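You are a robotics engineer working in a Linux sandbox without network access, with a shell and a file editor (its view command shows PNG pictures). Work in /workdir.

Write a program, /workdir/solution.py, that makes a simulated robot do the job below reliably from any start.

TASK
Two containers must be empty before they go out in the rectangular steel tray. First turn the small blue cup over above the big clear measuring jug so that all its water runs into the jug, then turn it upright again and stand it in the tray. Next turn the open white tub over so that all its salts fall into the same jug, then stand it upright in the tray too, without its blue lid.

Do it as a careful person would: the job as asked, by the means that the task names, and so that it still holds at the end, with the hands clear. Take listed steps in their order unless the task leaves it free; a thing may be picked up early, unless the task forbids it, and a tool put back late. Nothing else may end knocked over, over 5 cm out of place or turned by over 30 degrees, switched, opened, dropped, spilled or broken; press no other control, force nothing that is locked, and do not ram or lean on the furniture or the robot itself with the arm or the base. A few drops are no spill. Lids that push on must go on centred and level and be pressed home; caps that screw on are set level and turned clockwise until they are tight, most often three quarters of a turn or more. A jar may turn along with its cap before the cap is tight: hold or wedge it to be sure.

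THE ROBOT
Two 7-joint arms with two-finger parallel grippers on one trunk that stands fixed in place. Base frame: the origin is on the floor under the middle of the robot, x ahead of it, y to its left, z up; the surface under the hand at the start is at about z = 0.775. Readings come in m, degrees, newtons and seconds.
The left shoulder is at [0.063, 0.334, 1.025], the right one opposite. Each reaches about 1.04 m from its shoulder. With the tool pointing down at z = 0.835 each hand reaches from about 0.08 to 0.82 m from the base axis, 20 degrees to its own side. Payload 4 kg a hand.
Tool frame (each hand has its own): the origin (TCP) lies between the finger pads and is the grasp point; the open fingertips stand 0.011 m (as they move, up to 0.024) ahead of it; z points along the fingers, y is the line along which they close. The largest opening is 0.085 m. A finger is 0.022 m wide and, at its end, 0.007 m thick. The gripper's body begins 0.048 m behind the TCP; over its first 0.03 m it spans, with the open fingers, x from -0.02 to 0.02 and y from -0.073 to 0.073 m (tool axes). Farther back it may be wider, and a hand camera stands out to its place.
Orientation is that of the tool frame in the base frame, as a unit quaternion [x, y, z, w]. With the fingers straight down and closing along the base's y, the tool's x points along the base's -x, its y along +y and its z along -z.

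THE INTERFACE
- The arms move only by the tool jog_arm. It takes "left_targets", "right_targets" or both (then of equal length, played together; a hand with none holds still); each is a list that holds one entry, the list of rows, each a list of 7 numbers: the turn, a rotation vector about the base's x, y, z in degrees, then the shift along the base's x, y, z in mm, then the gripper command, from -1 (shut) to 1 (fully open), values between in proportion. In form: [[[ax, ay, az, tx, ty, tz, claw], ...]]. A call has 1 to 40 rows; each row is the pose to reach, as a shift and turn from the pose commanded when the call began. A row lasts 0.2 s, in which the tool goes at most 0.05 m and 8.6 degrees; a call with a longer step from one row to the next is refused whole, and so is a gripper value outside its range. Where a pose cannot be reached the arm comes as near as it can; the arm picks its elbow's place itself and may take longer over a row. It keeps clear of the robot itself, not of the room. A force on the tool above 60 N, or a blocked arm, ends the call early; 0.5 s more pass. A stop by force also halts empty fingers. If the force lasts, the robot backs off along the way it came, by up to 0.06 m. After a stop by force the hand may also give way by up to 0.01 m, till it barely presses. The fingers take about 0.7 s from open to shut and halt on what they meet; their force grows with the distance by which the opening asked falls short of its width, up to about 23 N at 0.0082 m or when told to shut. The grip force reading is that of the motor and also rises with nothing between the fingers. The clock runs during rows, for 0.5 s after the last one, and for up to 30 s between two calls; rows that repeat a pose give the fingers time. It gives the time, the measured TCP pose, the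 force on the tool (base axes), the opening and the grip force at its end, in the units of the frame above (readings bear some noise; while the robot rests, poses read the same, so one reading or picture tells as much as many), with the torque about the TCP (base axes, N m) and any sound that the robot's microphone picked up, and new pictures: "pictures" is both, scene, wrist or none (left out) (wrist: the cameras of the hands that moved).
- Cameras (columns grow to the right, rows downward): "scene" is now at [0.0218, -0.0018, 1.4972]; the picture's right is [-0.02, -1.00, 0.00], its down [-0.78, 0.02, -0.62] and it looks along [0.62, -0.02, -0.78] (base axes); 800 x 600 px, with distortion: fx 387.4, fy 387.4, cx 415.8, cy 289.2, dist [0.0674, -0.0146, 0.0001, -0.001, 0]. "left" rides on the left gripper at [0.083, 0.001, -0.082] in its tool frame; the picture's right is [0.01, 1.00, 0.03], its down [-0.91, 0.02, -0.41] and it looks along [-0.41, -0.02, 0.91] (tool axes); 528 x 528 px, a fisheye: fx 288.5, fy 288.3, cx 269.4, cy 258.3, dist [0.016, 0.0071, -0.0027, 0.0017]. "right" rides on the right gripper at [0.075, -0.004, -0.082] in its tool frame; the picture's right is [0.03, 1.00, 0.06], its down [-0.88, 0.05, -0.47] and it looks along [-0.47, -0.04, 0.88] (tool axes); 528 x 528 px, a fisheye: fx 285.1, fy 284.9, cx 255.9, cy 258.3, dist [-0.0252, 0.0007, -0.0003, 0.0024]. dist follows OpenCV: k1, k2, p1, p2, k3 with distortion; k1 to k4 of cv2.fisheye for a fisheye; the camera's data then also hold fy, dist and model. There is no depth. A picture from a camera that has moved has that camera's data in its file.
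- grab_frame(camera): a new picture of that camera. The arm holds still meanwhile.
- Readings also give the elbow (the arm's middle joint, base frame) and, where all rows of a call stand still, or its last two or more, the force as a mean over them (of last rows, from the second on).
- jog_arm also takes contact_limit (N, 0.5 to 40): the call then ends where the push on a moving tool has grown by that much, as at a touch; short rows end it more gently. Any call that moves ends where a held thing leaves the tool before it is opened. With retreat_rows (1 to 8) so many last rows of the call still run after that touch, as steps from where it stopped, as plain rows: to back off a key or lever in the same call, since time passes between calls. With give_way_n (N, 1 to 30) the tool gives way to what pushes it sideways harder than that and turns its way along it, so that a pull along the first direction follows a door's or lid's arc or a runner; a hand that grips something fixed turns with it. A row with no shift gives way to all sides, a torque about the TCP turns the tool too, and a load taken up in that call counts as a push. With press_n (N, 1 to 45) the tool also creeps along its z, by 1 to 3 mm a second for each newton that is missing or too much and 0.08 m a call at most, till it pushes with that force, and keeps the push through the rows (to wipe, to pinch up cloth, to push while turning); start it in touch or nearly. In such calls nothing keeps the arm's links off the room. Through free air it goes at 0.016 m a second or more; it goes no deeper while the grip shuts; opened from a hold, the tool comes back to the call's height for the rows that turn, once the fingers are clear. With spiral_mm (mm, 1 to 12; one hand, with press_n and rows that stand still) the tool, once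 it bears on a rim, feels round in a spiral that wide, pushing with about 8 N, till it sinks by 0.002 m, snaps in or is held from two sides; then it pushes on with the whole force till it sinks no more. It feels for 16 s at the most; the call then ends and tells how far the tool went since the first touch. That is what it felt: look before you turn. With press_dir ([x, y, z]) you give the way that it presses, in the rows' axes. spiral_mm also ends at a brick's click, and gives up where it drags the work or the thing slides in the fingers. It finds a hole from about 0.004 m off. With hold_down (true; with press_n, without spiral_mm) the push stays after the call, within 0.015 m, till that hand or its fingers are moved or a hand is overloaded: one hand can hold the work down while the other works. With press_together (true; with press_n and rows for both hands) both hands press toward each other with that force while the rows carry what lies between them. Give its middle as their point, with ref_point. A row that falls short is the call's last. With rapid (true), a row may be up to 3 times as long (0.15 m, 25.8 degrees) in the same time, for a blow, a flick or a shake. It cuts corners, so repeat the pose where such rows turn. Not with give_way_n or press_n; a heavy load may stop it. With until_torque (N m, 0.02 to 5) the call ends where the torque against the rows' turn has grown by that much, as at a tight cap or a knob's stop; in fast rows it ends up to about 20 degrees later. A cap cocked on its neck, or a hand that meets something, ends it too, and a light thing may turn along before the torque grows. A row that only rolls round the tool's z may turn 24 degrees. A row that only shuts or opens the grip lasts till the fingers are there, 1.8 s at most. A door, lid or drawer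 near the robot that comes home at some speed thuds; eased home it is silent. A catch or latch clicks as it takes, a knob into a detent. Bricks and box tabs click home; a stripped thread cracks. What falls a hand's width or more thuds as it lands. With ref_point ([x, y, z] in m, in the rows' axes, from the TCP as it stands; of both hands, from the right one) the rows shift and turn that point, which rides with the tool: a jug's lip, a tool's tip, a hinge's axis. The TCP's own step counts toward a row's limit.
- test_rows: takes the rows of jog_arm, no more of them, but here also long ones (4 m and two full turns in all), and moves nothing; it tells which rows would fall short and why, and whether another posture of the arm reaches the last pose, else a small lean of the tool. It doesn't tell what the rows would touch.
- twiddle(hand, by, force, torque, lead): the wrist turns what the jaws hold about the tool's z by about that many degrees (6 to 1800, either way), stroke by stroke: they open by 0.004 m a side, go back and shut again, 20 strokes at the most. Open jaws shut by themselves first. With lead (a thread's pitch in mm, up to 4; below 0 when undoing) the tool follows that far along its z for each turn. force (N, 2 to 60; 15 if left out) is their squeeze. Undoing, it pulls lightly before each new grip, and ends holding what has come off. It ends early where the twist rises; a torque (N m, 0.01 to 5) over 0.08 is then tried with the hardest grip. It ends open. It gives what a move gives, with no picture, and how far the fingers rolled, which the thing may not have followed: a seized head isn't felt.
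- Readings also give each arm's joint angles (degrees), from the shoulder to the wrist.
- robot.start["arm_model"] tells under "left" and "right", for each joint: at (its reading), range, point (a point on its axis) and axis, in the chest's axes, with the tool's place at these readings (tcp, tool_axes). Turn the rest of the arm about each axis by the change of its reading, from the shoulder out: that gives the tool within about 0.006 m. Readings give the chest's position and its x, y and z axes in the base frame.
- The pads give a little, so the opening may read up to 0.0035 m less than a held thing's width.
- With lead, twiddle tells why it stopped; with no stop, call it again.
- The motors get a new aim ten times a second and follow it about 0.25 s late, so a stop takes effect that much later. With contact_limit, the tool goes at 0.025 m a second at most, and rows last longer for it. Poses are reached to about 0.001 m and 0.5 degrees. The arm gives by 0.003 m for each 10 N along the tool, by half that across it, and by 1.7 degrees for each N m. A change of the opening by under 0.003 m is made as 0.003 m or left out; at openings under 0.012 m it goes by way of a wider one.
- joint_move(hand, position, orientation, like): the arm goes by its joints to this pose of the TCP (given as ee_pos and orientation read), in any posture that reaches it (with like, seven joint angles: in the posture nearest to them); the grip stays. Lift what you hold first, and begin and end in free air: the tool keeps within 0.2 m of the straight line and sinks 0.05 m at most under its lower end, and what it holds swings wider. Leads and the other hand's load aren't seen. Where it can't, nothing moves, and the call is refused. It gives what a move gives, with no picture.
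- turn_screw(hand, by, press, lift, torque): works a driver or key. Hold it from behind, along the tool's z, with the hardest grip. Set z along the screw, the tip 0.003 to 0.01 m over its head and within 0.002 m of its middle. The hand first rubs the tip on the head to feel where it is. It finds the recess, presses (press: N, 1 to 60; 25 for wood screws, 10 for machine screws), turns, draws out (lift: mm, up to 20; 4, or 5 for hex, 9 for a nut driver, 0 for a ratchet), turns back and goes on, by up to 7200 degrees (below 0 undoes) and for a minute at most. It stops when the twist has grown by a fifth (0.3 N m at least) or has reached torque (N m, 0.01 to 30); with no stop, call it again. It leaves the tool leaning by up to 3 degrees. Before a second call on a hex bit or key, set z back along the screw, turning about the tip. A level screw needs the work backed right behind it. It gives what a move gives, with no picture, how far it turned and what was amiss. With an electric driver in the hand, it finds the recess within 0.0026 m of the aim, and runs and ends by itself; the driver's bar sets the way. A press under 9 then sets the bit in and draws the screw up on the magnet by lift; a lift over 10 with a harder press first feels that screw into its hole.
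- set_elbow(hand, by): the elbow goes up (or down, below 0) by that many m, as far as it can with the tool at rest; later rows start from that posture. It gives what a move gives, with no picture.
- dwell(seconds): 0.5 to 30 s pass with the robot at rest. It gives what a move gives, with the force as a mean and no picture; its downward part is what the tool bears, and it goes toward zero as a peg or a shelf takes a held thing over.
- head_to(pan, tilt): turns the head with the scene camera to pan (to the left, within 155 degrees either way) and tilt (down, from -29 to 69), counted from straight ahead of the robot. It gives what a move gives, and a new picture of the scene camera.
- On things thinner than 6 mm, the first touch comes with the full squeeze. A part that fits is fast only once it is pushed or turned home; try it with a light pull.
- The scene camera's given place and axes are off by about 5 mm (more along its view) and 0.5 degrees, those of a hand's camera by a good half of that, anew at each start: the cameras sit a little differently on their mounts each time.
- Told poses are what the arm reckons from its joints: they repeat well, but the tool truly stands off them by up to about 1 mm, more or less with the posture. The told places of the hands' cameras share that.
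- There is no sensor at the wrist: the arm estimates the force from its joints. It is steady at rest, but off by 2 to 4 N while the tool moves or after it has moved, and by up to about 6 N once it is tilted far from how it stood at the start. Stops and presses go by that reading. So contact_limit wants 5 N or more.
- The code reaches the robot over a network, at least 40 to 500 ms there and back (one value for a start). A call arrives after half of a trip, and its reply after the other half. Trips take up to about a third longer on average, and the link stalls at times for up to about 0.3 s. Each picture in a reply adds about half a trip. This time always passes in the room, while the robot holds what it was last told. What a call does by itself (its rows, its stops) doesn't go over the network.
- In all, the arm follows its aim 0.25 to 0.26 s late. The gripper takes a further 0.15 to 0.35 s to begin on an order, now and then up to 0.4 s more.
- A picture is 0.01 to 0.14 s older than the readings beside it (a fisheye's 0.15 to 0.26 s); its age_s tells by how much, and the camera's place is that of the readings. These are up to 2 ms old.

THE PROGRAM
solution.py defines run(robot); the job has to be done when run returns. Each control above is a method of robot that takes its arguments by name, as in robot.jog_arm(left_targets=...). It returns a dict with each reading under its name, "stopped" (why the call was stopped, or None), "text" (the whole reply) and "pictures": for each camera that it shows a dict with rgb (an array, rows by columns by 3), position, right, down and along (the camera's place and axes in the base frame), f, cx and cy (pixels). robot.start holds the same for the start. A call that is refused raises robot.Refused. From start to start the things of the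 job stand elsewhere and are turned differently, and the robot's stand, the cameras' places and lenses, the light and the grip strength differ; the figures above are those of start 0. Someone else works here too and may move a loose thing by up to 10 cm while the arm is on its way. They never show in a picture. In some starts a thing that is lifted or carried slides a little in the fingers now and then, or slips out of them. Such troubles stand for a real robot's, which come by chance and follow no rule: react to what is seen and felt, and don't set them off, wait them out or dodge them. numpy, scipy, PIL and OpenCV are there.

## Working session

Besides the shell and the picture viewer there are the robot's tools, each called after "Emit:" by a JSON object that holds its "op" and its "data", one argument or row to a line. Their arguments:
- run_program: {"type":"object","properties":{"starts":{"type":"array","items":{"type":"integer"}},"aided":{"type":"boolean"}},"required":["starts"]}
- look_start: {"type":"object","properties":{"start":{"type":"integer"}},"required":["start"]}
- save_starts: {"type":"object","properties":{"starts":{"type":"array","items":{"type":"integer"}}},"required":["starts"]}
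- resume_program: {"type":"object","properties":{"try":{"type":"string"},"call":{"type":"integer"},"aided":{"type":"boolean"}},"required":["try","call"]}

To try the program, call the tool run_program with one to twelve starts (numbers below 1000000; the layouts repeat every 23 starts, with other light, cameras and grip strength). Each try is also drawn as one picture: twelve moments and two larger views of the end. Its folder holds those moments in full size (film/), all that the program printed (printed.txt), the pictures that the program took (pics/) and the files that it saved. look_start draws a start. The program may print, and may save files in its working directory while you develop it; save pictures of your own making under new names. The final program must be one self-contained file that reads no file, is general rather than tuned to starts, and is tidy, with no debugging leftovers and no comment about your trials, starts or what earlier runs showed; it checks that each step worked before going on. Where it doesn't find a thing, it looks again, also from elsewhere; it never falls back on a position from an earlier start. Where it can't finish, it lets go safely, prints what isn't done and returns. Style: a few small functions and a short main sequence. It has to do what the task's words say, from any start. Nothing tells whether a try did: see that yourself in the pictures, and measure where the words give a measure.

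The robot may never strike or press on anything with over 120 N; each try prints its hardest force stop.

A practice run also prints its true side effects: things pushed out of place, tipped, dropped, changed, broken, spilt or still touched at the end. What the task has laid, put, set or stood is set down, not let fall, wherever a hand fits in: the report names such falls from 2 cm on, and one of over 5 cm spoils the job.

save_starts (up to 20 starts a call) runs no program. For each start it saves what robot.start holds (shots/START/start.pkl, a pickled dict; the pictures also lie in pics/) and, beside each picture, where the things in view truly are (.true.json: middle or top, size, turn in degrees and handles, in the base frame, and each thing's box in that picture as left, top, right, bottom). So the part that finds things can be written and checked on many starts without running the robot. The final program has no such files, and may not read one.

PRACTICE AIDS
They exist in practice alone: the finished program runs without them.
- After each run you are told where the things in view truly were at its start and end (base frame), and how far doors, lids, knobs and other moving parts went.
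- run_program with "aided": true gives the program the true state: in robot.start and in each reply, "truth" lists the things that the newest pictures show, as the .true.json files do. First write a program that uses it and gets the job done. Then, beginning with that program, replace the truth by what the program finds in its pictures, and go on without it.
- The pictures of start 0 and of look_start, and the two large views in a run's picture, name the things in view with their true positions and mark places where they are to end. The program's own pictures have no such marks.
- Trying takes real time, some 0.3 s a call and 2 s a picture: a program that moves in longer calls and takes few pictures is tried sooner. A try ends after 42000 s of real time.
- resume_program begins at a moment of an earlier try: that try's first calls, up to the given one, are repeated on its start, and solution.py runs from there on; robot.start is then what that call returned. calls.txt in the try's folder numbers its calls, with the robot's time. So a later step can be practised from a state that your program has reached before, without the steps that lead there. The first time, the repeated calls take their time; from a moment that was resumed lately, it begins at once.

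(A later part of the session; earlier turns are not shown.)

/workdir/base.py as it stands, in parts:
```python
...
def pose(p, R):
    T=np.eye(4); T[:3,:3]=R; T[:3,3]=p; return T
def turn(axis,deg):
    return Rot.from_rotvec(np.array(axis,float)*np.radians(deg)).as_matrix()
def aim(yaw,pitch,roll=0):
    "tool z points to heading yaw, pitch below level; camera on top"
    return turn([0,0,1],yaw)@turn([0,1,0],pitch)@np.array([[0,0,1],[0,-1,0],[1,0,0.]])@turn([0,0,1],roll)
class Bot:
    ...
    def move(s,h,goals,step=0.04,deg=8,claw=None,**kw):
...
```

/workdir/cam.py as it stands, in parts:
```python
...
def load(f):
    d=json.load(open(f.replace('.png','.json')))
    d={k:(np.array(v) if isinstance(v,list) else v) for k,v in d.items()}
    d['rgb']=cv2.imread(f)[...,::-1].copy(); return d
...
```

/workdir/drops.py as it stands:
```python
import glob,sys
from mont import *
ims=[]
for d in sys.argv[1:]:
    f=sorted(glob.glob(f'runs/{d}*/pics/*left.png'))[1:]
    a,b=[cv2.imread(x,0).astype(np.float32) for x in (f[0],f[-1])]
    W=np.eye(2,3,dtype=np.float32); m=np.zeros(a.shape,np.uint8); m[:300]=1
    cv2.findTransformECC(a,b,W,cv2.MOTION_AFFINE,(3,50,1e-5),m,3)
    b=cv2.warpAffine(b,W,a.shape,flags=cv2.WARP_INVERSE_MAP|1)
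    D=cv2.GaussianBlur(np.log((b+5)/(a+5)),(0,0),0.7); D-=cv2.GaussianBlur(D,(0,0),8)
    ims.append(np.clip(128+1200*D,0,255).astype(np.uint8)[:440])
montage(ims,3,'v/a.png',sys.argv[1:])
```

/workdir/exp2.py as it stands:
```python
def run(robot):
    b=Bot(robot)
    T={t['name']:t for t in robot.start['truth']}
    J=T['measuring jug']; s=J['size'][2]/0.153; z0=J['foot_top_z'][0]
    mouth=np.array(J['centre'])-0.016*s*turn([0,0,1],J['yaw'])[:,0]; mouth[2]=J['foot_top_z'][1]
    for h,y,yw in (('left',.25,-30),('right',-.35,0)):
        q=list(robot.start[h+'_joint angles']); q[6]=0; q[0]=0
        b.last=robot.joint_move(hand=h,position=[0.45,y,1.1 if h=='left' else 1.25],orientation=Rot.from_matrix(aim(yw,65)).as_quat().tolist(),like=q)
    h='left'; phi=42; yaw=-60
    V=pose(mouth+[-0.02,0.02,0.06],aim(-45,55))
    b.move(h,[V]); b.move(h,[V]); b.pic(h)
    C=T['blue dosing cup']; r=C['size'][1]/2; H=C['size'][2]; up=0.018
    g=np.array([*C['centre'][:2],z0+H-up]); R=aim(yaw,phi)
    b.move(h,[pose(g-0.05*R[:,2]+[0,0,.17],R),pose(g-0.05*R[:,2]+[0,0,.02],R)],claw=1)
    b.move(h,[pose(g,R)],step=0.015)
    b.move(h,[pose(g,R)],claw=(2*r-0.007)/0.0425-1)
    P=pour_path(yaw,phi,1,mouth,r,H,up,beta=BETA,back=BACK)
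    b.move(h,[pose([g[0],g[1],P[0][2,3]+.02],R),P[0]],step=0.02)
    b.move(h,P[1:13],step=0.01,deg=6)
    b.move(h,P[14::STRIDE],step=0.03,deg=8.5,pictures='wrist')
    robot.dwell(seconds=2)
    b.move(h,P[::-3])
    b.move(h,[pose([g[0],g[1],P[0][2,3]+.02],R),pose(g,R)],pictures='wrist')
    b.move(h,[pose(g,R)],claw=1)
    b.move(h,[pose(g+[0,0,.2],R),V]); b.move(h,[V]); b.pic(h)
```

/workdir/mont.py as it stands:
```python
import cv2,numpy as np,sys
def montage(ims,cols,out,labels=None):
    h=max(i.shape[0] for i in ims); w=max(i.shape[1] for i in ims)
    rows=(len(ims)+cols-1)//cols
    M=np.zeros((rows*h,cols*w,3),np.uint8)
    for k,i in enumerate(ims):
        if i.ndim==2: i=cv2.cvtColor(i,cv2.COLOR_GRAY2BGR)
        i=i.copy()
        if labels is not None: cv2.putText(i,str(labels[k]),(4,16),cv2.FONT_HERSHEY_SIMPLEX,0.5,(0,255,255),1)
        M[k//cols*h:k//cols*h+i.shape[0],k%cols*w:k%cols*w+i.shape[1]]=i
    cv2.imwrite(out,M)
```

Emit:
{"op": "run_program", "data": {
  "starts": [0],
  "aided": true
}}

```text
start 0: the program ran to its end; ended at 62 s after 18 calls; force stops 0; side effects: none; picture: runs/005_start0/film.png
truly, at the start (base frame, m): blue dosing cup middle [0.421, -0.154, 0.797], turned -179.0 degrees; measuring jug middle [0.66, -0.118, 0.852], turned 85.0 degrees; dressing tray top [0.338, 0.365, 0.779], turned 18.0 degrees; salts tub middle [0.36, -0.386, 0.805], turned 174.0 degrees
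truly, at the end (base frame, m): blue dosing cup middle [0.423, -0.156, 0.797], turned 177.0 degrees; measuring jug middle [0.66, -0.118, 0.852], turned 85.0 degrees; dressing tray top [0.338, 0.365, 0.779], turned 18.0 degrees; salts tub middle [0.36, -0.386, 0.805], turned 174.0 degrees; Monday lid middle [0.717, 0.019, 0.801], turned to -0.0 degrees (shut 0.0, open 125.0); crepe bandage middle [0.71, -0.257, 0.796]; Tuesday lid middle [0.7, 0.04, 0.801], turned to -0.0 degrees (shut 0.0, open 125.0); Wednesday lid middle [0.682, 0.061, 0.801], turned to -0.0 degrees (shut 0.0, open 125.0); Thursday lid middle [0.665, 0.083, 0.801], turned to -0.0 degrees (shut 0.0, open 125.0); pill box middle [0.664, 0.082, 0.787], turned 129.0 degrees; Friday lid middle [0.648, 0.104, 0.801], turned to -0.0 degrees (shut 0.0, open 125.0); blister pack middle [0.821, -0.214, 0.777], turned -149.0 degrees; Saturday lid middle [0.63, 0.125, 0.801], turned to -0.0 degrees (shut 0.0, open 125.0); gauze swab middle [0.588, -0.346, 0.777], its own corners [[0.615, -0.302, 0.779], [0.544, -0.319, 0.776], [0.561, -0.391, 0.777], [0.633, -0.373, 0.777]], 100% lying open; Sunday lid middle [0.613, 0.147, 0.801], turned to -0.0 degrees (shut 0.0, open 125.0); antiseptic bottle middle [0.733, -0.36, 0.796], turned -91.0 degrees
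truly, parts that move: Sunday lid turns from 0 (shut) to 125 (open) degrees: -0 at the start, -0 to -0 on the way, -0 at the end; Saturday lid turns from 0 (shut) to 125 (open) degrees: -0 at the start, -0 to -0 on the way, -0 at the end; Friday lid turns from 0 (shut) to 125 (open) degrees: -0 at the start, -0 to -0 on the way, -0 at the end; Thursday lid turns from 0 (shut) to 125 (open) degrees: -0 at the start, -0 to -0 on the way, -0 at the end; Wednesday lid turns from 0 (shut) to 125 (open) degrees: -0 at the start, -0 to -0 on the way, -0 at the end; Monday lid turns from 0 (shut) to 125 (open) degrees: -0 at the start, -0 to -0 on the way, -0 at the end; Tuesday lid turns from 0 (shut) to 125 (open) degrees: -0 at the start, -0 to -0 on the way, -0 at the end
left t=17.9 err 0.0013 [18.2, 42.5, -32.7, 71.6, 27.9, 37.6, -9.2] 0.0851 0.0 [-0.2, -0.8, -1.9]
left t=19.5 err 0.0011 [18.3, 42.4, -32.6, 72.3, 28.2, 36.6, -9.1] 0.0851 0.1 [-1.3, -0.4, -0.3]
left t=22.5 err 0.0006 [47.3, 36.5, -0.6, 127.0, 16.6, -32.2, -6.0] 0.0851 0.1 [-2.0, -0.4, -0.4]
left t=24.2 err 0.0004 [49.4, 46.2, 0.3, 120.3, 14.1, -34.4, -4.6] 0.0851 0.1 [-0.5, 0.4, -1.2]
left t=25.7 err 0.0007 [48.9, 46.3, 0.0, 120.5, 14.7, -35.3, -4.6] 0.0436 11.9 [-0.9, -0.9, 0.7]
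left t=31.0 err 0.0012 [-1.4, 51.8, -52.8, 81.7, 35.4, 19.7, 8.7] 0.0432 10.8 [-0.4, -2.0, -0.8]
left t=34.1 err 0.0012 [14.6, 58.9, -54.3, 43.8, 39.3, 68.7, 44.2] 0.0432 10.3 [-0.3, 0.0, -1.5]
left t=41.1 err 0.0013 [9.2, 57.4, -24.1, 96.2, 42.9, -69.8, 164.3] 0.0432 10.9 [-0.4, -2.1, -2.1]
left t=52.6 err 0.0014 [-1.0, 51.0, -51.7, 82.3, 34.4, 18.7, 9.0] 0.0425 8.9 [-1.1, -1.1, -0.4]
left t=55.8 err 0.0012 [50.2, 46.4, 2.1, 120.4, 16.5, -35.4, -7.3] 0.0425 9.3 [-0.4, -0.8, -0.6]
left t=57.5 err 0.0004 [50.7, 46.4, 2.4, 120.5, 16.0, -35.7, -6.9] 0.0851 0.0 [-1.1, -1.2, 1.0]
left t=60.6 err 0.0007 [19.9, 42.0, -29.1, 71.3, 23.3, 37.2, -5.9] 0.0851 0.0 [-1.4, -1.0, -1.1]
left t=61.5 err 0.0011 [20.7, 41.3, -28.0, 72.5, 24.1, 35.7, -7.3] 0.0851 0.0 [-0.2, -1.3, -1.8]
```

```bash
cd /workdir; (cat base.py; echo "BETA=25;BACK=-0.025;STRIDE=2;print=lambda *a:0"; cat exp2.py) > solution.py
```

```text
(no output)
```

Emit:
{"op": "run_program", "data": {
  "starts": [0],
  "aided": true
}}

```text
start 0: the program ran to its end; ended at 63 s after 18 calls; force stops 0; side effects: none; picture: runs/006_start0/film.png
truly, at the start (base frame, m): blue dosing cup middle [0.421, -0.154, 0.797], turned -179.0 degrees; measuring jug middle [0.66, -0.118, 0.852], turned 85.0 degrees; dressing tray top [0.338, 0.365, 0.779], turned 18.0 degrees; salts tub middle [0.36, -0.386, 0.805], turned 174.0 degrees
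truly, at the end (base frame, m): blue dosing cup middle [0.422, -0.157, 0.797], turned 179.0 degrees; measuring jug middle [0.66, -0.118, 0.852], turned 85.0 degrees; dressing tray top [0.338, 0.365, 0.779], turned 18.0 degrees; salts tub middle [0.36, -0.386, 0.805], turned 174.0 degrees; Monday lid middle [0.717, 0.019, 0.801], turned to -0.0 degrees (shut 0.0, open 125.0); crepe bandage middle [0.71, -0.257, 0.796]; Tuesday lid middle [0.7, 0.04, 0.801], turned to -0.0 degrees (shut 0.0, open 125.0); Wednesday lid middle [0.682, 0.061, 0.801], turned to -0.0 degrees (shut 0.0, open 125.0); Thursday lid middle [0.665, 0.083, 0.801], turned to -0.0 degrees (shut 0.0, open 125.0); pill box middle [0.664, 0.082, 0.787], turned 129.0 degrees; Friday lid middle [0.648, 0.104, 0.801], turned to -0.0 degrees (shut 0.0, open 125.0); blister pack middle [0.821, -0.214, 0.777], turned -149.0 degrees; Saturday lid middle [0.63, 0.125, 0.801], turned to -0.0 degrees (shut 0.0, open 125.0); gauze swab middle [0.588, -0.346, 0.777], its own corners [[0.615, -0.302, 0.779], [0.544, -0.319, 0.776], [0.561, -0.391, 0.777], [0.633, -0.373, 0.777]], 100% lying open; Sunday lid middle [0.613, 0.147, 0.801], turned to -0.0 degrees (shut 0.0, open 125.0); antiseptic bottle middle [0.733, -0.36, 0.796], turned -91.0 degrees
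truly, parts that move: Sunday lid turns from 0 (shut) to 125 (open) degrees: -0 at the start, -0 to -0 on the way, -0 at the end; Saturday lid turns from 0 (shut) to 125 (open) degrees: -0 at the start, -0 to -0 on the way, -0 at the end; Friday lid turns from 0 (shut) to 125 (open) degrees: -0 at the start, -0 to -0 on the way, -0 at the end; Thursday lid turns from 0 (shut) to 125 (open) degrees: -0 at the start, -0 to -0 on the way, -0 at the end; Wednesday lid turns from 0 (shut) to 125 (open) degrees: -0 at the start, -0 to -0 on the way, -0 at the end; Monday lid turns from 0 (shut) to 125 (open) degrees: -0 at the start, -0 to -0 on the way, -0 at the end; Tuesday lid turns from 0 (shut) to 125 (open) degrees: -0 at the start, -0 to -0 on the way, -0 at the end
```

```bash
cd /workdir; (cat base.py; echo "BETA=25;BACK=0.01;STRIDE=1;print=lambda *a:0"; sed 's/step=0.03,deg=8.5/step=0.03,deg=3/' exp2.py) > solution.py
```

```text
(no output)
```

Emit:
{"op": "run_program", "data": {
  "starts": [0],
  "aided": true
}}

```text
start 0: the program ran to its end; ended at 73 s after 19 calls; force stops 0; side effects: none; picture: runs/007_start0/film.png
truly, at the start (base frame, m): blue dosing cup middle [0.421, -0.154, 0.797], turned -179.0 degrees; measuring jug middle [0.66, -0.118, 0.852], turned 85.0 degrees; dressing tray top [0.338, 0.365, 0.779], turned 18.0 degrees; salts tub middle [0.36, -0.386, 0.805], turned 174.0 degrees
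truly, at the end (base frame, m): blue dosing cup middle [0.423, -0.156, 0.797], turned 177.0 degrees; measuring jug middle [0.66, -0.118, 0.852], turned 85.0 degrees; dressing tray top [0.338, 0.365, 0.779], turned 18.0 degrees; salts tub middle [0.36, -0.386, 0.805], turned 174.0 degrees; Monday lid middle [0.717, 0.019, 0.801], turned to -0.0 degrees (shut 0.0, open 125.0); Tuesday lid middle [0.7, 0.04, 0.801], turned to -0.0 degrees (shut 0.0, open 125.0); crepe bandage middle [0.71, -0.257, 0.796]; Wednesday lid middle [0.682, 0.061, 0.801], turned to -0.0 degrees (shut 0.0, open 125.0); Thursday lid middle [0.665, 0.083, 0.801], turned to -0.0 degrees (shut 0.0, open 125.0); pill box middle [0.664, 0.082, 0.787], turned 129.0 degrees; Friday lid middle [0.648, 0.104, 0.801], turned to -0.0 degrees (shut 0.0, open 125.0); blister pack middle [0.821, -0.214, 0.777], turned -149.0 degrees; Saturday lid middle [0.63, 0.125, 0.801], turned to -0.0 degrees (shut 0.0, open 125.0); gauze swab middle [0.588, -0.346, 0.777], its own corners [[0.615, -0.302, 0.779], [0.544, -0.319, 0.776], [0.561, -0.391, 0.777], [0.633, -0.373, 0.777]], 100% lying open; Sunday lid middle [0.613, 0.147, 0.801], turned to -0.0 degrees (shut 0.0, open 125.0); antiseptic bottle middle [0.733, -0.36, 0.796], turned -91.0 degrees
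truly, parts that move: Sunday lid turns from 0 (shut) to 125 (open) degrees: -0 at the start, -0 to -0 on the way, -0 at the end; Saturday lid turns from 0 (shut) to 125 (open) degrees: -0 at the start, -0 to -0 on the way, -0 at the end; Friday lid turns from 0 (shut) to 125 (open) degrees: -0 at the start, -0 to -0 on the way, -0 at the end; Thursday lid turns from 0 (shut) to 125 (open) degrees: -0 at the start, -0 to -0 on the way, -0 at the end; Wednesday lid turns from 0 (shut) to 125 (open) degrees: -0 at the start, -0 to -0 on the way, -0 at the end; Monday lid turns from 0 (shut) to 125 (open) degrees: -0 at the start, -0 to -0 on the way, -0 at the end; Tuesday lid turns from 0 (shut) to 125 (open) degrees: -0 at the start, -0 to -0 on the way, -0 at the end; carton flap turns from 0 (shut) to 150 (open) degrees: -0 at the start, -0 to -0 on the way, -0 at the end
```

```bash
cd /workdir; python3 drops.py 005 006 007
```

```text
(no output)
```

View /workdir/v/a.png

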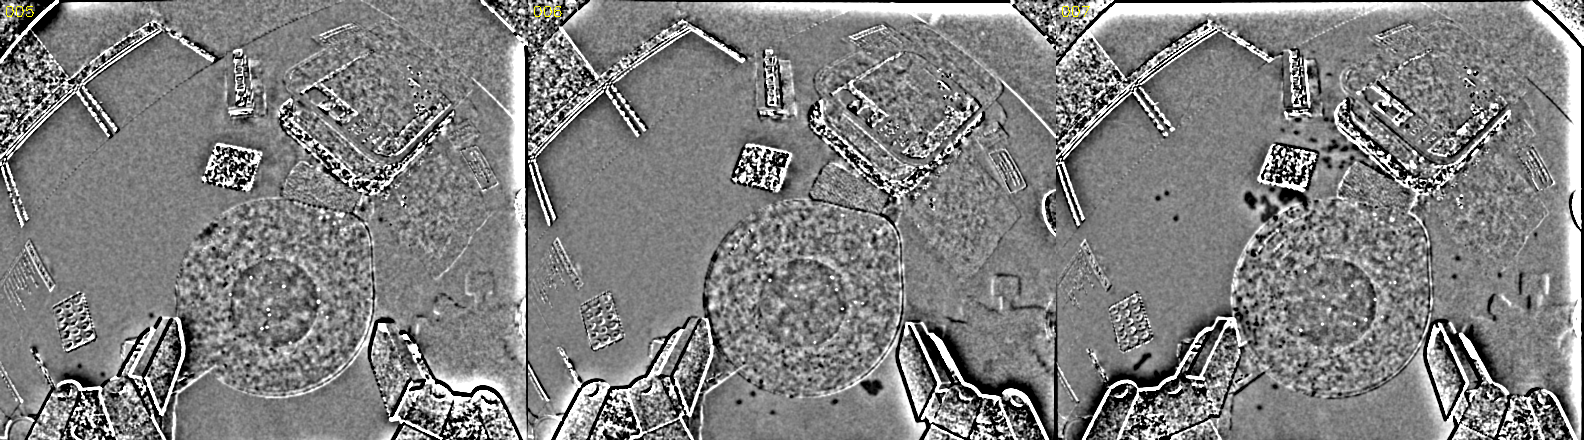

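```bash
cd /workdir; python3 -c "
import pickle,numpy as np
A=[]
for s in range(40):
    d=pickle.load(open(f'shots/{s}/start.pkl','rb'))
    A.append(d['left_ee_pos']+d['right_ee_pos']+d['left_joint angles']+d['right_joint angles']+d['head pan, tilt']+d['chest position'])
A=np.array(A); np.set_printoptions(suppress=True,linewidth=200,precision=2); print(A.min(0));print(A.max(0))
"
cat > exp3.py <<'E'
print=lambda *a:0
SH={'left':np.array([.063,.334,1.025]),'right':np.array([.063,-.334,1.025])}
def best(h,p,pitch=45):
    rad=np.degrees(np.arctan2(*(p-SH[h])[1::-1]))
    def c(y):
        D=np.linalg.norm(p-.31*aim(y,pitch)[:,2]-SH[h])
        return max(0,.36-D)*2000+abs(y-rad)+max(0,D-.71)*1e4
    ys=range(-100,11,5) if h=='left' else range(-10,60,5)
    y=min(ys,key=c); return c(y),y
def run(robot):
    b=Bot(robot)
    T={t['name']:t for t in robot.start['truth'][::-1]}
    robot.head_to(pan=0,tilt=55)
    PARK={h:pose([.42,sg*.33,1.2],aim(-sg*40,45)) for h,sg in (('left',1),('right',-1))}
    def park(h):
        sg=1 if h=='left' else -1
        b.last=robot.joint_move(hand=h,position=PARK[h][:3,3].tolist(),orientation=Rot.from_matrix(PARK[h][:3,:3]).as_quat().tolist(),like=[0,0,0,90,0,45,0])
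    park('left'); park('right')
    log=[b.last['text']]
    def pic(c,tag):
        r=robot.grab_frame(camera=c)
        for t in r['truth'][::-1]:
            if t['name']!='dressing tray' or 'top' in t: T[t['name']]=t
        log.append((tag,c,r['pictures'][c],{k:v for k,v in b.last.items() if k not in('pictures','truth','text')},dict(T)))
    for c in ('scene','left','right'): pic(c,'park')
    for h,sg in (('right',-1),('left',1)):
        for x,y,yw in ((.36,.16,55),(.62,.2,35)):
            b.move(h,[pose([x,sg*y,1.1],aim(-sg*yw,55))]); pic(h,'near')
        b.move(h,[PARK[h]])
    for n in ('salts tub','blue dosing cup','measuring jug','dressing tray'):
        t=T[n]; z0=T['salts tub']['foot_top_z'][0]
        p=np.array([*t['centre'][:2],t['foot_top_z'][1]]) if 'centre' in t else np.array(t['top'])+[0,0,.038]
        h='left' if best('left',p+[0,0,.1])[0]<150 or n=='dressing tray' else 'right'
        y=best(h,p)[1]; R=aim(y,45)
        if h=='right': b.move('left',[PARK['left']])
        hi=pose([p[0],p[1],z0+.23],R)
        if n=='measuring jug': hi=pose(hi[:3,3]-0.09*turn([0,0,1],y)[:,0],R)
        b.move(h,[hi]); pic(h,n+' high')
        if np.linalg.norm(np.array(T['measuring jug']['centre'][:2])-p[:2])>0.17 or n=='measuring jug':
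            b.move(h,[pose(p+[0,0,.05],R)]); pic(h,n+' low')
            b.move(h,[hi])
        if h=='right': b.move(h,[PARK[h]])
    park('left')
    pickle.dump(log,open('log.pkl','wb'))
E
cat base.py exp3.py > solution.py
```

```text
[   0.29    0.05    1.13    0.32   -0.56    1.07  -54.6   -28.3   -84.     54.     -4.9    91.2  -167.9   -46.1   -26.1   -56.7    40.3   -15.6    82.   -155.3   -19.     39.8    -0.     -0.
    1.02]
[  0.46   0.34   1.26   0.44  -0.     1.25 116.5   25.7   66.7   85.4   26.8  113.1  170.7  124.6   24.1   91.5   93.4   26.2  116.6  158.3   21.7   68.8    0.     0.     1.02]
```

Emit:
{"op": "run_program", "data": {
  "starts": [0,1,2,3,4,5,6,7,8,9,10,11],
  "aided": true
}}

```text
start 0: the program ran to its end; ended at 66 s after 37 calls; force stops 0; side effects: none; picture: runs/008_start0/film.png
truly, at the start (base frame, m): blue dosing cup middle [0.421, -0.154, 0.797], turned -179.0 degrees; measuring jug middle [0.66, -0.118, 0.852], turned 85.0 degrees; dressing tray top [0.338, 0.365, 0.779], turned 18.0 degrees; salts tub middle [0.36, -0.386, 0.805], turned 174.0 degrees
truly, at the end (base frame, m): blue dosing cup middle [0.421, -0.154, 0.797], turned -179.0 degrees; measuring jug middle [0.66, -0.118, 0.852], turned 85.0 degrees; dressing tray top [0.338, 0.365, 0.779], turned 18.0 degrees; salts tub middle [0.36, -0.386, 0.805], turned 174.0 degrees; dressing tray middle [0.338, 0.365, 0.796], turned 18.0 degrees; teaspoon middle [0.521, 0.369, 0.783], turned -95.0 degrees
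truly, parts that move: Monday lid turns from 0 (shut) to 125 (open) degrees: -0 at the start, -0 to -0 on the way, -0 at the end; Tuesday lid turns from 0 (shut) to 125 (open) degrees: -0 at the start, -0 to -0 on the way, -0 at the end; Sunday lid turns from 0 (shut) to 125 (open) degrees: -0 at the start, -0 to -0 on the way, -0 at the end; Saturday lid turns from 0 (shut) to 125 (open) degrees: -0 at the start, -0 to -0 on the way, -0 at the end; Friday lid turns from 0 (shut) to 125 (open) degrees: -0 at the start, -0 to -0 on the way, -0 at the end; Thursday lid turns from 0 (shut) to 125 (open) degrees: -0 at the start, -0 to -0 on the way, -0 at the end; Wednesday lid turns from 0 (shut) to 125 (open) degrees: -0 at the start, -0 to -0 on the way, -0 at the end

start 1: the program ran to its end; ended at 62 s after 37 calls; force stops 0; side effects: none; picture: runs/008_start1/film.png
truly, at the start (base frame, m): blue dosing cup middle [0.47, -0.283, 0.804], turned -19.0 degrees; measuring jug middle [0.563, 0.016, 0.859], turned -102.0 degrees; dressing tray top [0.279, 0.217, 0.785], turned -90.0 degrees; salts tub middle [0.244, -0.331, 0.812], turned -21.0 degrees; dressing tray middle [0.279, 0.217, 0.803], turned -90.0 degrees; Sunday lid middle [0.496, 0.201, 0.807], turned to -0.0 degrees (shut 0.0, open 125.0); Saturday lid middle [0.521, 0.19, 0.807], turned to -0.0 degrees (shut 0.0, open 125.0); Friday lid middle [0.546, 0.179, 0.807], turned to -0.0 degrees (shut 0.0, open 125.0); steel gallipot middle [0.476, 0.301, 0.801], turned -148.0 degrees; Thursday lid middle [0.572, 0.168, 0.807], turned to -0.0 degrees (shut 0.0, open 125.0)
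truly, at the end (base frame, m): blue dosing cup middle [0.47, -0.283, 0.804], turned -19.0 degrees; measuring jug middle [0.563, 0.016, 0.859], turned -102.0 degrees; dressing tray top [0.279, 0.217, 0.785], turned -90.0 degrees; salts tub middle [0.244, -0.331, 0.812], turned -21.0 degrees; steel gallipot middle [0.476, 0.301, 0.801], turned -148.0 degrees; Sunday lid middle [0.496, 0.201, 0.807], turned to -0.0 degrees (shut 0.0, open 125.0); tub lid middle [0.381, -0.431, 0.789], turned -124.0 degrees; teaspoon middle [0.472, 0.429, 0.789], turned -39.0 degrees; Saturday lid middle [0.521, 0.19, 0.807], turned to -0.0 degrees (shut 0.0, open 125.0); Friday lid middle [0.546, 0.179, 0.807], turned to -0.0 degrees (shut 0.0, open 125.0); dressing tray middle [0.279, 0.217, 0.803], turned -90.0 degrees; vitamin capsule middle [0.606, 0.34, 0.793], turned -131.0 degrees; clear plastic bag middle [0.591, -0.34, 0.784]; gauze swab middle [0.589, -0.305, 0.784], its own corners [[0.613, -0.259, 0.786], [0.543, -0.281, 0.783], [0.565, -0.352, 0.784], [0.636, -0.329, 0.784]], 100% lying open
truly, parts that move: Sunday lid turns from 0 (shut) to 125 (open) degrees: -0 at the start, -0 to -0 on the way, -0 at the end; Saturday lid turns from 0 (shut) to 125 (open) degrees: -0 at the start, -0 to -0 on the way, -0 at the end; Friday lid turns from 0 (shut) to 125 (open) degrees: -0 at the start, -0 to -0 on the way, -0 at the end; Thursday lid turns from 0 (shut) to 125 (open) degrees: -0 at the start, -0 to -0 on the way, -0 at the end; Wednesday lid turns from 0 (shut) to 125 (open) degrees: -0 at the start, -0 to -0 on the way, -0 at the end; Tuesday lid turns from 0 (shut) to 125 (open) degrees: -0 at the start, -0 to -0 on the way, -0 at the end; Monday lid turns from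 0 (shut) to 125 (open) degrees: -0 at the start, -0 to -0 on the way, -0 at the end; tweezer arm turns from 0 (shut) to 2 (open) degrees: -0 at the start, -0 to -0 on the way, -0 at the end

start 2: the program ran to its end; ended at 59 s after 37 calls; force stops 0; side effects: none; picture: runs/008_start2/film.png
truly, at the start (base frame, m): blue dosing cup middle [0.641, -0.059, 0.794], turned -167.0 degrees; measuring jug middle [0.75, 0.086, 0.848], turned 114.0 degrees; dressing tray top [0.604, 0.427, 0.775], turned -142.0 degrees; salts tub middle [0.58, -0.395, 0.801], turned -164.0 degrees
truly, at the end (base frame, m): blue dosing cup middle [0.641, -0.059, 0.794], turned -167.0 degrees; measuring jug middle [0.75, 0.086, 0.848], turned 114.0 degrees; dressing tray top [0.604, 0.427, 0.775], turned -142.0 degrees; salts tub middle [0.58, -0.395, 0.801], turned -164.0 degrees
truly, parts that move: Sunday lid turns from 0 (shut) to 125 (open) degrees: -0 at the start, -0 to -0 on the way, -0 at the end; Saturday lid turns from 0 (shut) to 125 (open) degrees: -0 at the start, -0 to -0 on the way, -0 at the end; Friday lid turns from 0 (shut) to 125 (open) degrees: -0 at the start, -0 to -0 on the way, -0 at the end; Thursday lid turns from 0 (shut) to 125 (open) degrees: -0 at the start, -0 to -0 on the way, -0 at the end; Wednesday lid turns from 0 (shut) to 125 (open) degrees: -0 at the start, -0 to -0 on the way, -0 at the end; Tuesday lid turns from 0 (shut) to 125 (open) degrees: -0 at the start, -0 to -0 on the way, -0 at the end; Monday lid turns from 0 (shut) to 125 (open) degrees: -0 at the start, -0 to -0 on the way, -0 at the end

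start 3: the program ran to its end; ended at 72 s after 37 calls; force stops 0; side effects: none; picture: runs/008_start3/film.png
truly, at the start (base frame, m): blue dosing cup middle [0.56, -0.185, 0.805], turned -175.0 degrees; measuring jug middle [0.351, -0.04, 0.859], turned -59.0 degrees; dressing tray top [0.364, 0.352, 0.786], turned 150.0 degrees; salts tub middle [0.297, -0.363, 0.812], turned 55.0 degrees; Sunday lid middle [0.534, 0.143, 0.808], turned to -0.0 degrees (shut 0.0, open 125.0); Saturday lid middle [0.56, 0.135, 0.808], turned to -0.0 degrees (shut 0.0, open 125.0); dressing tray middle [0.364, 0.352, 0.803], turned 150.0 degrees; Friday lid middle [0.587, 0.126, 0.808], turned to -0.0 degrees (shut 0.0, open 125.0)
truly, at the end (base frame, m): blue dosing cup middle [0.56, -0.185, 0.805], turned -175.0 degrees; measuring jug middle [0.351, -0.04, 0.859], turned -59.0 degrees; dressing tray top [0.364, 0.352, 0.786], turned 150.0 degrees; salts tub middle [0.297, -0.363, 0.812], turned 55.0 degrees; dressing tray middle [0.364, 0.352, 0.803], turned 150.0 degrees; gauze swab middle [0.532, -0.338, 0.784], its own corners [[0.563, -0.295, 0.786], [0.489, -0.307, 0.783], [0.501, -0.38, 0.784], [0.574, -0.369, 0.784]], 100% lying open; clear plastic bag middle [0.528, -0.372, 0.784]; teaspoon middle [0.54, 0.438, 0.79], turned -117.0 degrees; plaster strip middle [0.553, -0.379, 0.783], its own corners [[0.607, -0.314, 0.783], [0.516, -0.303, 0.783], [0.5, -0.443, 0.783], [0.591, -0.454, 0.783]], 100% lying open; tub lid middle [0.347, -0.484, 0.79], turned 175.0 degrees; steel gallipot middle [0.588, 0.262, 0.801], turned 167.0 degrees
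truly, parts that move: Sunday lid turns from 0 (shut) to 125 (open) degrees: -0 at the start, -0 to -0 on the way, -0 at the end; Saturday lid turns from 0 (shut) to 125 (open) degrees: -0 at the start, -0 to -0 on the way, -0 at the end; Friday lid turns from 0 (shut) to 125 (open) degrees: -0 at the start, -0 to -0 on the way, -0 at the end; Thursday lid turns from 0 (shut) to 125 (open) degrees: -0 at the start, -0 to -0 on the way, -0 at the end; Wednesday lid turns from 0 (shut) to 125 (open) degrees: -0 at the start, -0 to -0 on the way, -0 at the end; Tuesday lid turns from 0 (shut) to 125 (open) degrees: -0 at the start, -0 to -0 on the way, -0 at the end; Monday lid turns from 0 (shut) to 125 (open) degrees: -0 at the start, -0 to -0 on the way, -0 at the end

start 4: the program ran to its end; ended at 63 s after 37 calls; force stops 0; side effects: none; picture: runs/008_start4/film.png
truly, at the start (base frame, m): blue dosing cup middle [0.302, -0.302, 0.785], turned -87.0 degrees; measuring jug middle [0.391, 0.099, 0.839], turned 168.0 degrees; dressing tray top [0.394, 0.32, 0.767], turned 106.0 degrees; salts tub middle [0.438, -0.108, 0.793], turned -134.0 degrees; dressing tray middle [0.394, 0.32, 0.784], turned 106.0 degrees
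truly, at the end (base frame, m): blue dosing cup middle [0.302, -0.302, 0.785], turned -87.0 degrees; measuring jug middle [0.391, 0.099, 0.839], turned 168.0 degrees; dressing tray top [0.394, 0.32, 0.767], turned 106.0 degrees; salts tub middle [0.438, -0.108, 0.793], turned -134.0 degrees; dressing tray middle [0.394, 0.32, 0.784], turned 106.0 degrees; tub lid middle [0.402, -0.394, 0.77], turned 155.0 degrees; steel gallipot middle [0.523, 0.326, 0.782], turned -166.0 degrees
truly, parts that move: Sunday lid turns from 0 (shut) to 125 (open) degrees: -0 at the start, -0 to -0 on the way, -0 at the end; Saturday lid turns from 0 (shut) to 125 (open) degrees: -0 at the start, -0 to -0 on the way, -0 at the end; Friday lid turns from 0 (shut) to 125 (open) degrees: -0 at the start, -0 to -0 on the way, -0 at the end; Thursday lid turns from 0 (shut) to 125 (open) degrees: -0 at the start, -0 to -0 on the way, -0 at the end; Wednesday lid turns from 0 (shut) to 125 (open) degrees: -0 at the start, -0 to -0 on the way, -0 at the end; Tuesday lid turns from 0 (shut) to 125 (open) degrees: -0 at the start, -0 to -0 on the way, -0 at the end; Monday lid turns from 0 (shut) to 125 (open) degrees: -0 at the start, -0 to -0 on the way, -0 at the end; tweezer arm turns from 0 (shut) to 2 (open) degrees: -0 at the start, -0 to -0 on the way, -0 at the end

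start 5: the program ran to its end; ended at 82 s after 37 calls; force stops 0; side effects: none; picture: runs/008_start5/film.png
truly, at the start (base frame, m): blue dosing cup middle [0.277, -0.02, 0.808], turned 8.0 degrees; measuring jug middle [0.536, 0.046, 0.863], turned 155.0 degrees; dressing tray top [0.309, 0.434, 0.789], turned -62.0 degrees; salts tub middle [0.279, -0.193, 0.816], turned 60.0 degrees; dressing tray middle [0.309, 0.434, 0.807], turned -62.0 degrees
truly, at the end (base frame, m): blue dosing cup middle [0.277, -0.02, 0.808], turned 8.0 degrees; measuring jug middle [0.536, 0.046, 0.863], turned 155.0 degrees; dressing tray top [0.309, 0.434, 0.789], turned -62.0 degrees; salts tub middle [0.279, -0.193, 0.816], turned 60.0 degrees; Sunday lid middle [0.473, 0.218, 0.812], turned to -0.0 degrees (shut 0.0, open 125.0); Saturday lid middle [0.5, 0.223, 0.812], turned to -0.0 degrees (shut 0.0, open 125.0); steel gallipot middle [0.52, 0.329, 0.805], turned 170.0 degrees; tub lid middle [0.457, -0.408, 0.793], turned 142.0 degrees; Friday lid middle [0.527, 0.229, 0.812], turned to -0.0 degrees (shut 0.0, open 125.0); Thursday lid middle [0.555, 0.235, 0.812], turned to -0.0 degrees (shut 0.0, open 125.0); dressing tray middle [0.309, 0.434, 0.807], turned -62.0 degrees; Wednesday lid middle [0.582, 0.241, 0.812], turned to -0.0 degrees (shut 0.0, open 125.0); pill box middle [0.555, 0.234, 0.798], turned -168.0 degrees; Tuesday lid middle [0.609, 0.246, 0.812], turned to -0.0 degrees (shut 0.0, open 125.0); teaspoon middle [0.511, 0.509, 0.793], turned -64.0 degrees
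truly, parts that move: Sunday lid turns from 0 (shut) to 125 (open) degrees: -0 at the start, -0 to -0 on the way, -0 at the end; Saturday lid turns from 0 (shut) to 125 (open) degrees: -0 at the start, -0 to -0 on the way, -0 at the end; Friday lid turns from 0 (shut) to 125 (open) degrees: -0 at the start, -0 to -0 on the way, -0 at the end; Thursday lid turns from 0 (shut) to 125 (open) degrees: -0 at the start, -0 to -0 on the way, -0 at the end; Wednesday lid turns from 0 (shut) to 125 (open) degrees: -0 at the start, -0 to -0 on the way, -0 at the end; Tuesday lid turns from 0 (shut) to 125 (open) degrees: -0 at the start, -0 to -0 on the way, -0 at the end; Monday lid turns from 0 (shut) to 125 (open) degrees: -0 at the start, -0 to -0 on the way, -0 at the end; tweezer arm turns from 0 (shut) to 2 (open) degrees: -0 at the start, -0 to -0 on the way, -0 at the end

start 6: the program ran to its end; ended at 65 s after 37 calls; force stops 0; side effects: none; picture: runs/008_start6/film.png
truly, at the start (base frame, m): blue dosing cup middle [0.751, -0.144, 0.728], turned 29.0 degrees; measuring jug middle [0.843, 0.033, 0.777], turned 180.0 degrees; dressing tray top [0.677, 0.365, 0.711], turned 89.0 degrees; salts tub middle [0.587, -0.352, 0.734], turned -41.0 degrees
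truly, at the end (base frame, m): blue dosing cup middle [0.751, -0.144, 0.728], turned 29.0 degrees; measuring jug middle [0.787, -0.008, 0.777], turned -179.0 degrees; dressing tray top [0.677, 0.365, 0.711], turned 89.0 degrees; salts tub middle [0.587, -0.352, 0.734], turned -41.0 degrees
truly, parts that move: Sunday lid turns from 0 (shut) to 125 (open) degrees: -0 at the start, -0 to -0 on the way, -0 at the end; Saturday lid turns from 0 (shut) to 125 (open) degrees: -0 at the start, -0 to -0 on the way, -0 at the end; Friday lid turns from 0 (shut) to 125 (open) degrees: -0 at the start, -0 to -0 on the way, -0 at the end; Thursday lid turns from 0 (shut) to 125 (open) degrees: -0 at the start, -0 to -0 on the way, -0 at the end; Wednesday lid turns from 0 (shut) to 125 (open) degrees: -0 at the start, -0 to -0 on the way, -0 at the end; Tuesday lid turns from 0 (shut) to 125 (open) degrees: -0 at the start, -0 to -0 on the way, -0 at the end; Monday lid turns from 0 (shut) to 125 (open) degrees: -0 at the start, -0 to -0 on the way, -0 at the end; tweezer arm turns from 0 (shut) to 2 (open) degrees: -0 at the start, -0 to -0 on the way, -0 at the end

start 7: the program ran to its end; ended at 71 s after 37 calls; force stops 0; side effects: none; picture: runs/008_start7/film.png
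truly, at the start (base frame, m): blue dosing cup middle [0.262, -0.313, 0.813], turned -24.0 degrees; measuring jug middle [0.473, 0.023, 0.868], turned -36.0 degrees; dressing tray top [0.285, 0.456, 0.794], turned 6.0 degrees; salts tub middle [0.267, -0.064, 0.82], turned -147.0 degrees
truly, at the end (base frame, m): blue dosing cup middle [0.262, -0.313, 0.813], turned -24.0 degrees; measuring jug middle [0.421, -0.039, 0.868], turned -33.0 degrees; dressing tray top [0.285, 0.456, 0.794], turned 6.0 degrees; salts tub middle [0.267, -0.064, 0.82], turned -147.0 degrees; steel gallipot middle [0.491, 0.293, 0.81], turned -144.0 degrees; Sunday lid middle [0.476, 0.165, 0.816], turned to -0.0 degrees (shut 0.0, open 125.0); Saturday lid middle [0.502, 0.173, 0.816], turned to -0.0 degrees (shut 0.0, open 125.0); Friday lid middle [0.529, 0.181, 0.816], turned to -0.0 degrees (shut 0.0, open 125.0); Thursday lid middle [0.556, 0.189, 0.816], turned to -0.0 degrees (shut 0.0, open 125.0); clear plastic bag middle [0.572, -0.334, 0.793]; gauze swab middle [0.571, -0.299, 0.792], its own corners [[0.597, -0.252, 0.794], [0.525, -0.273, 0.791], [0.545, -0.346, 0.792], [0.618, -0.325, 0.793]], 100% lying open; dressing tray middle [0.285, 0.456, 0.812], turned 6.0 degrees; Wednesday lid middle [0.583, 0.197, 0.816], turned to -0.0 degrees (shut 0.0, open 125.0); teaspoon middle [0.522, 0.472, 0.798], turned -49.0 degrees; tub lid middle [0.367, -0.517, 0.798], turned 177.0 degrees; Tuesday lid middle [0.61, 0.205, 0.816], turned to -0.0 degrees (shut 0.0, open 125.0)
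truly, parts that move: Sunday lid turns from 0 (shut) to 125 (open) degrees: -0 at the start, -0 to -0 on the way, -0 at the end; Saturday lid turns from 0 (shut) to 125 (open) degrees: -0 at the start, -0 to -0 on the way, -0 at the end; Friday lid turns from 0 (shut) to 125 (open) degrees: -0 at the start, -0 to -0 on the way, -0 at the end; Thursday lid turns from 0 (shut) to 125 (open) degrees: -0 at the start, -0 to -0 on the way, -0 at the end; Wednesday lid turns from 0 (shut) to 125 (open) degrees: -0 at the start, -0 to -0 on the way, -0 at the end; Tuesday lid turns from 0 (shut) to 125 (open) degrees: -0 at the start, -0 to -0 on the way, -0 at the end; Monday lid turns from 0 (shut) to 125 (open) degrees: -0 at the start, -0 to -0 on the way, -0 at the end; tweezer arm turns from 0 (shut) to 2 (open) degrees: -0 at the start, -0 to -0 on the way, -0 at the end

start 8: the program ran to its end; ended at 59 s after 37 calls; force stops 0; side effects: none; picture: runs/008_start8/film.png
truly, at the start (base frame, m): blue dosing cup middle [0.462, -0.172, 0.725], turned -127.0 degrees; measuring jug middle [0.655, -0.18, 0.775], turned -97.0 degrees; dressing tray top [0.43, 0.254, 0.708], turned 31.0 degrees; salts tub middle [0.468, -0.256, 0.732], turned 91.0 degrees; dressing tray middle [0.43, 0.254, 0.724], turned 31.0 degrees
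truly, at the end (base frame, m): blue dosing cup middle [0.462, -0.172, 0.725], turned -127.0 degrees; measuring jug middle [0.655, -0.18, 0.775], turned -97.0 degrees; dressing tray top [0.43, 0.254, 0.708], turned 31.0 degrees; salts tub middle [0.468, -0.256, 0.732], turned 91.0 degrees
truly, parts that move: Sunday lid turns from 0 (shut) to 125 (open) degrees: -0 at the start, -0 to -0 on the way, -0 at the end; Saturday lid turns from 0 (shut) to 125 (open) degrees: -0 at the start, -0 to -0 on the way, -0 at the end; Friday lid turns from 0 (shut) to 125 (open) degrees: -0 at the start, -0 to -0 on the way, -0 at the end; Thursday lid turns from 0 (shut) to 125 (open) degrees: -0 at the start, -0 to -0 on the way, -0 at the end; Wednesday lid turns from 0 (shut) to 125 (open) degrees: -0 at the start, -0 to -0 on the way, -0 at the end; Tuesday lid turns from 0 (shut) to 125 (open) degrees: -0 at the start, -0 to -0 on the way, -0 at the end; Monday lid turns from 0 (shut) to 125 (open) degrees: -0 at the start, -0 to -0 on the way, -0 at the end; thermometer key slides from 0 (shut) to 2 (open) mm: -0 at the start, -0 to -0 on the way, -0 at the end

start 9: the program ran to its end; ended at 71 s after 37 calls; force stops 0; side effects: none; picture: runs/008_start9/film.png
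truly, at the start (base frame, m): blue dosing cup middle [0.343, -0.137, 0.73], turned -107.0 degrees; measuring jug middle [0.615, 0.008, 0.779], turned 57.0 degrees; dressing tray top [0.289, 0.299, 0.712], turned 12.0 degrees; salts tub middle [0.233, -0.13, 0.736], turned 33.0 degrees
truly, at the end (base frame, m): blue dosing cup middle [0.343, -0.137, 0.73], turned -107.0 degrees; measuring jug middle [0.615, 0.008, 0.779], turned 57.0 degrees; dressing tray top [0.289, 0.299, 0.712], turned 12.0 degrees; salts tub middle [0.233, -0.13, 0.736], turned 33.0 degrees
truly, parts that move: Sunday lid turns from 0 (shut) to 125 (open) degrees: -0 at the start, -0 to -0 on the way, -0 at the end; Saturday lid turns from 0 (shut) to 125 (open) degrees: -0 at the start, -0 to -0 on the way, -0 at the end; Friday lid turns from 0 (shut) to 125 (open) degrees: -0 at the start, -0 to -0 on the way, -0 at the end; Thursday lid turns from 0 (shut) to 125 (open) degrees: -0 at the start, -0 to -0 on the way, -0 at the end; Wednesday lid turns from 0 (shut) to 125 (open) degrees: -0 at the start, -0 to -0 on the way, -0 at the end; Tuesday lid turns from 0 (shut) to 125 (open) degrees: -0 at the start, -0 to -0 on the way, -0 at the end; Monday lid turns from 0 (shut) to 125 (open) degrees: -0 at the start, -0 to -0 on the way, -0 at the end; hand gel pump bottle pump slides from 0 (shut) to 13 (open) mm: -0 at the start, -0 to -0 on the way, -0 at the end

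start 10: the program ran to its end; ended at 71 s after 39 calls; force stops 0; side effects: none; picture: runs/008_start10/film.png
truly, at the start (base frame, m): blue dosing cup middle [0.762, -0.333, 0.721], turned 113.0 degrees; measuring jug middle [0.688, 0.091, 0.77], turned 7.0 degrees; dressing tray top [0.602, 0.352, 0.703], turned 96.0 degrees; salts tub middle [0.714, -0.152, 0.727], turned -72.0 degrees
truly, at the end (base frame, m): blue dosing cup middle [0.762, -0.333, 0.721], turned 113.0 degrees; measuring jug middle [0.688, 0.091, 0.77], turned 7.0 degrees; dressing tray top [0.602, 0.352, 0.703], turned 96.0 degrees; salts tub middle [0.714, -0.152, 0.727], turned -72.0 degrees
truly, parts that move: Saturday lid turns from 0 (shut) to 125 (open) degrees: -0 at the start, -0 to -0 on the way, -0 at the end; Sunday lid turns from 0 (shut) to 125 (open) degrees: -0 at the start, -0 to -0 on the way, -0 at the end; Friday lid turns from 0 (shut) to 125 (open) degrees: -0 at the start, -0 to -0 on the way, -0 at the end; Thursday lid turns from 0 (shut) to 125 (open) degrees: -0 at the start, -0 to -0 on the way, -0 at the end; Wednesday lid turns from 0 (shut) to 125 (open) degrees: -0 at the start, -0 to -0 on the way, -0 at the end; Tuesday lid turns from 0 (shut) to 125 (open) degrees: -0 at the start, -0 to -0 on the way, -0 at the end; Monday lid turns from 0 (shut) to 125 (open) degrees: -0 at the start, -0 to -0 on the way, -0 at the end

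start 11: the program ran to its end; ended at 84 s after 39 calls; force stops 0; side effects: none; picture: runs/008_start11/film.png
truly, at the start (base frame, m): blue dosing cup middle [0.733, -0.348, 0.727], turned -136.0 degrees; measuring jug middle [0.899, -0.053, 0.777], turned 48.0 degrees; dressing tray top [0.605, 0.31, 0.71], turned 113.0 degrees; salts tub middle [0.634, -0.109, 0.734], turned 49.0 degrees
truly, at the end (base frame, m): blue dosing cup middle [0.733, -0.348, 0.727], turned -136.0 degrees; measuring jug middle [0.899, -0.053, 0.777], turned 48.0 degrees; dressing tray top [0.605, 0.31, 0.71], turned 113.0 degrees; salts tub middle [0.634, -0.109, 0.734], turned 49.0 degrees
truly, parts that move: Sunday lid turns from 0 (shut) to 125 (open) degrees: -0 at the start, -0 to -0 on the way, -0 at the end; Saturday lid turns from 0 (shut) to 125 (open) degrees: -0 at the start, -0 to -0 on the way, -0 at the end; Friday lid turns from 0 (shut) to 125 (open) degrees: -0 at the start, -0 to -0 on the way, -0 at the end; Thursday lid turns from 0 (shut) to 125 (open) degrees: -0 at the start, -0 to -0 on the way, -0 at the end; Wednesday lid turns from 0 (shut) to 125 (open) degrees: -0 at the start, -0 to -0 on the way, -0 at the end; Tuesday lid turns from 0 (shut) to 125 (open) degrees: -0 at the start, -0 to -0 on the way, -0 at the end; Monday lid turns from 0 (shut) to 125 (open) degrees: -0 at the start, -0 to -0 on the way, -0 at the end; tweezer arm turns from 0 (shut) to 2 (open) degrees: -0 at the start, -0 to -0 on the way, -0 at the end
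```

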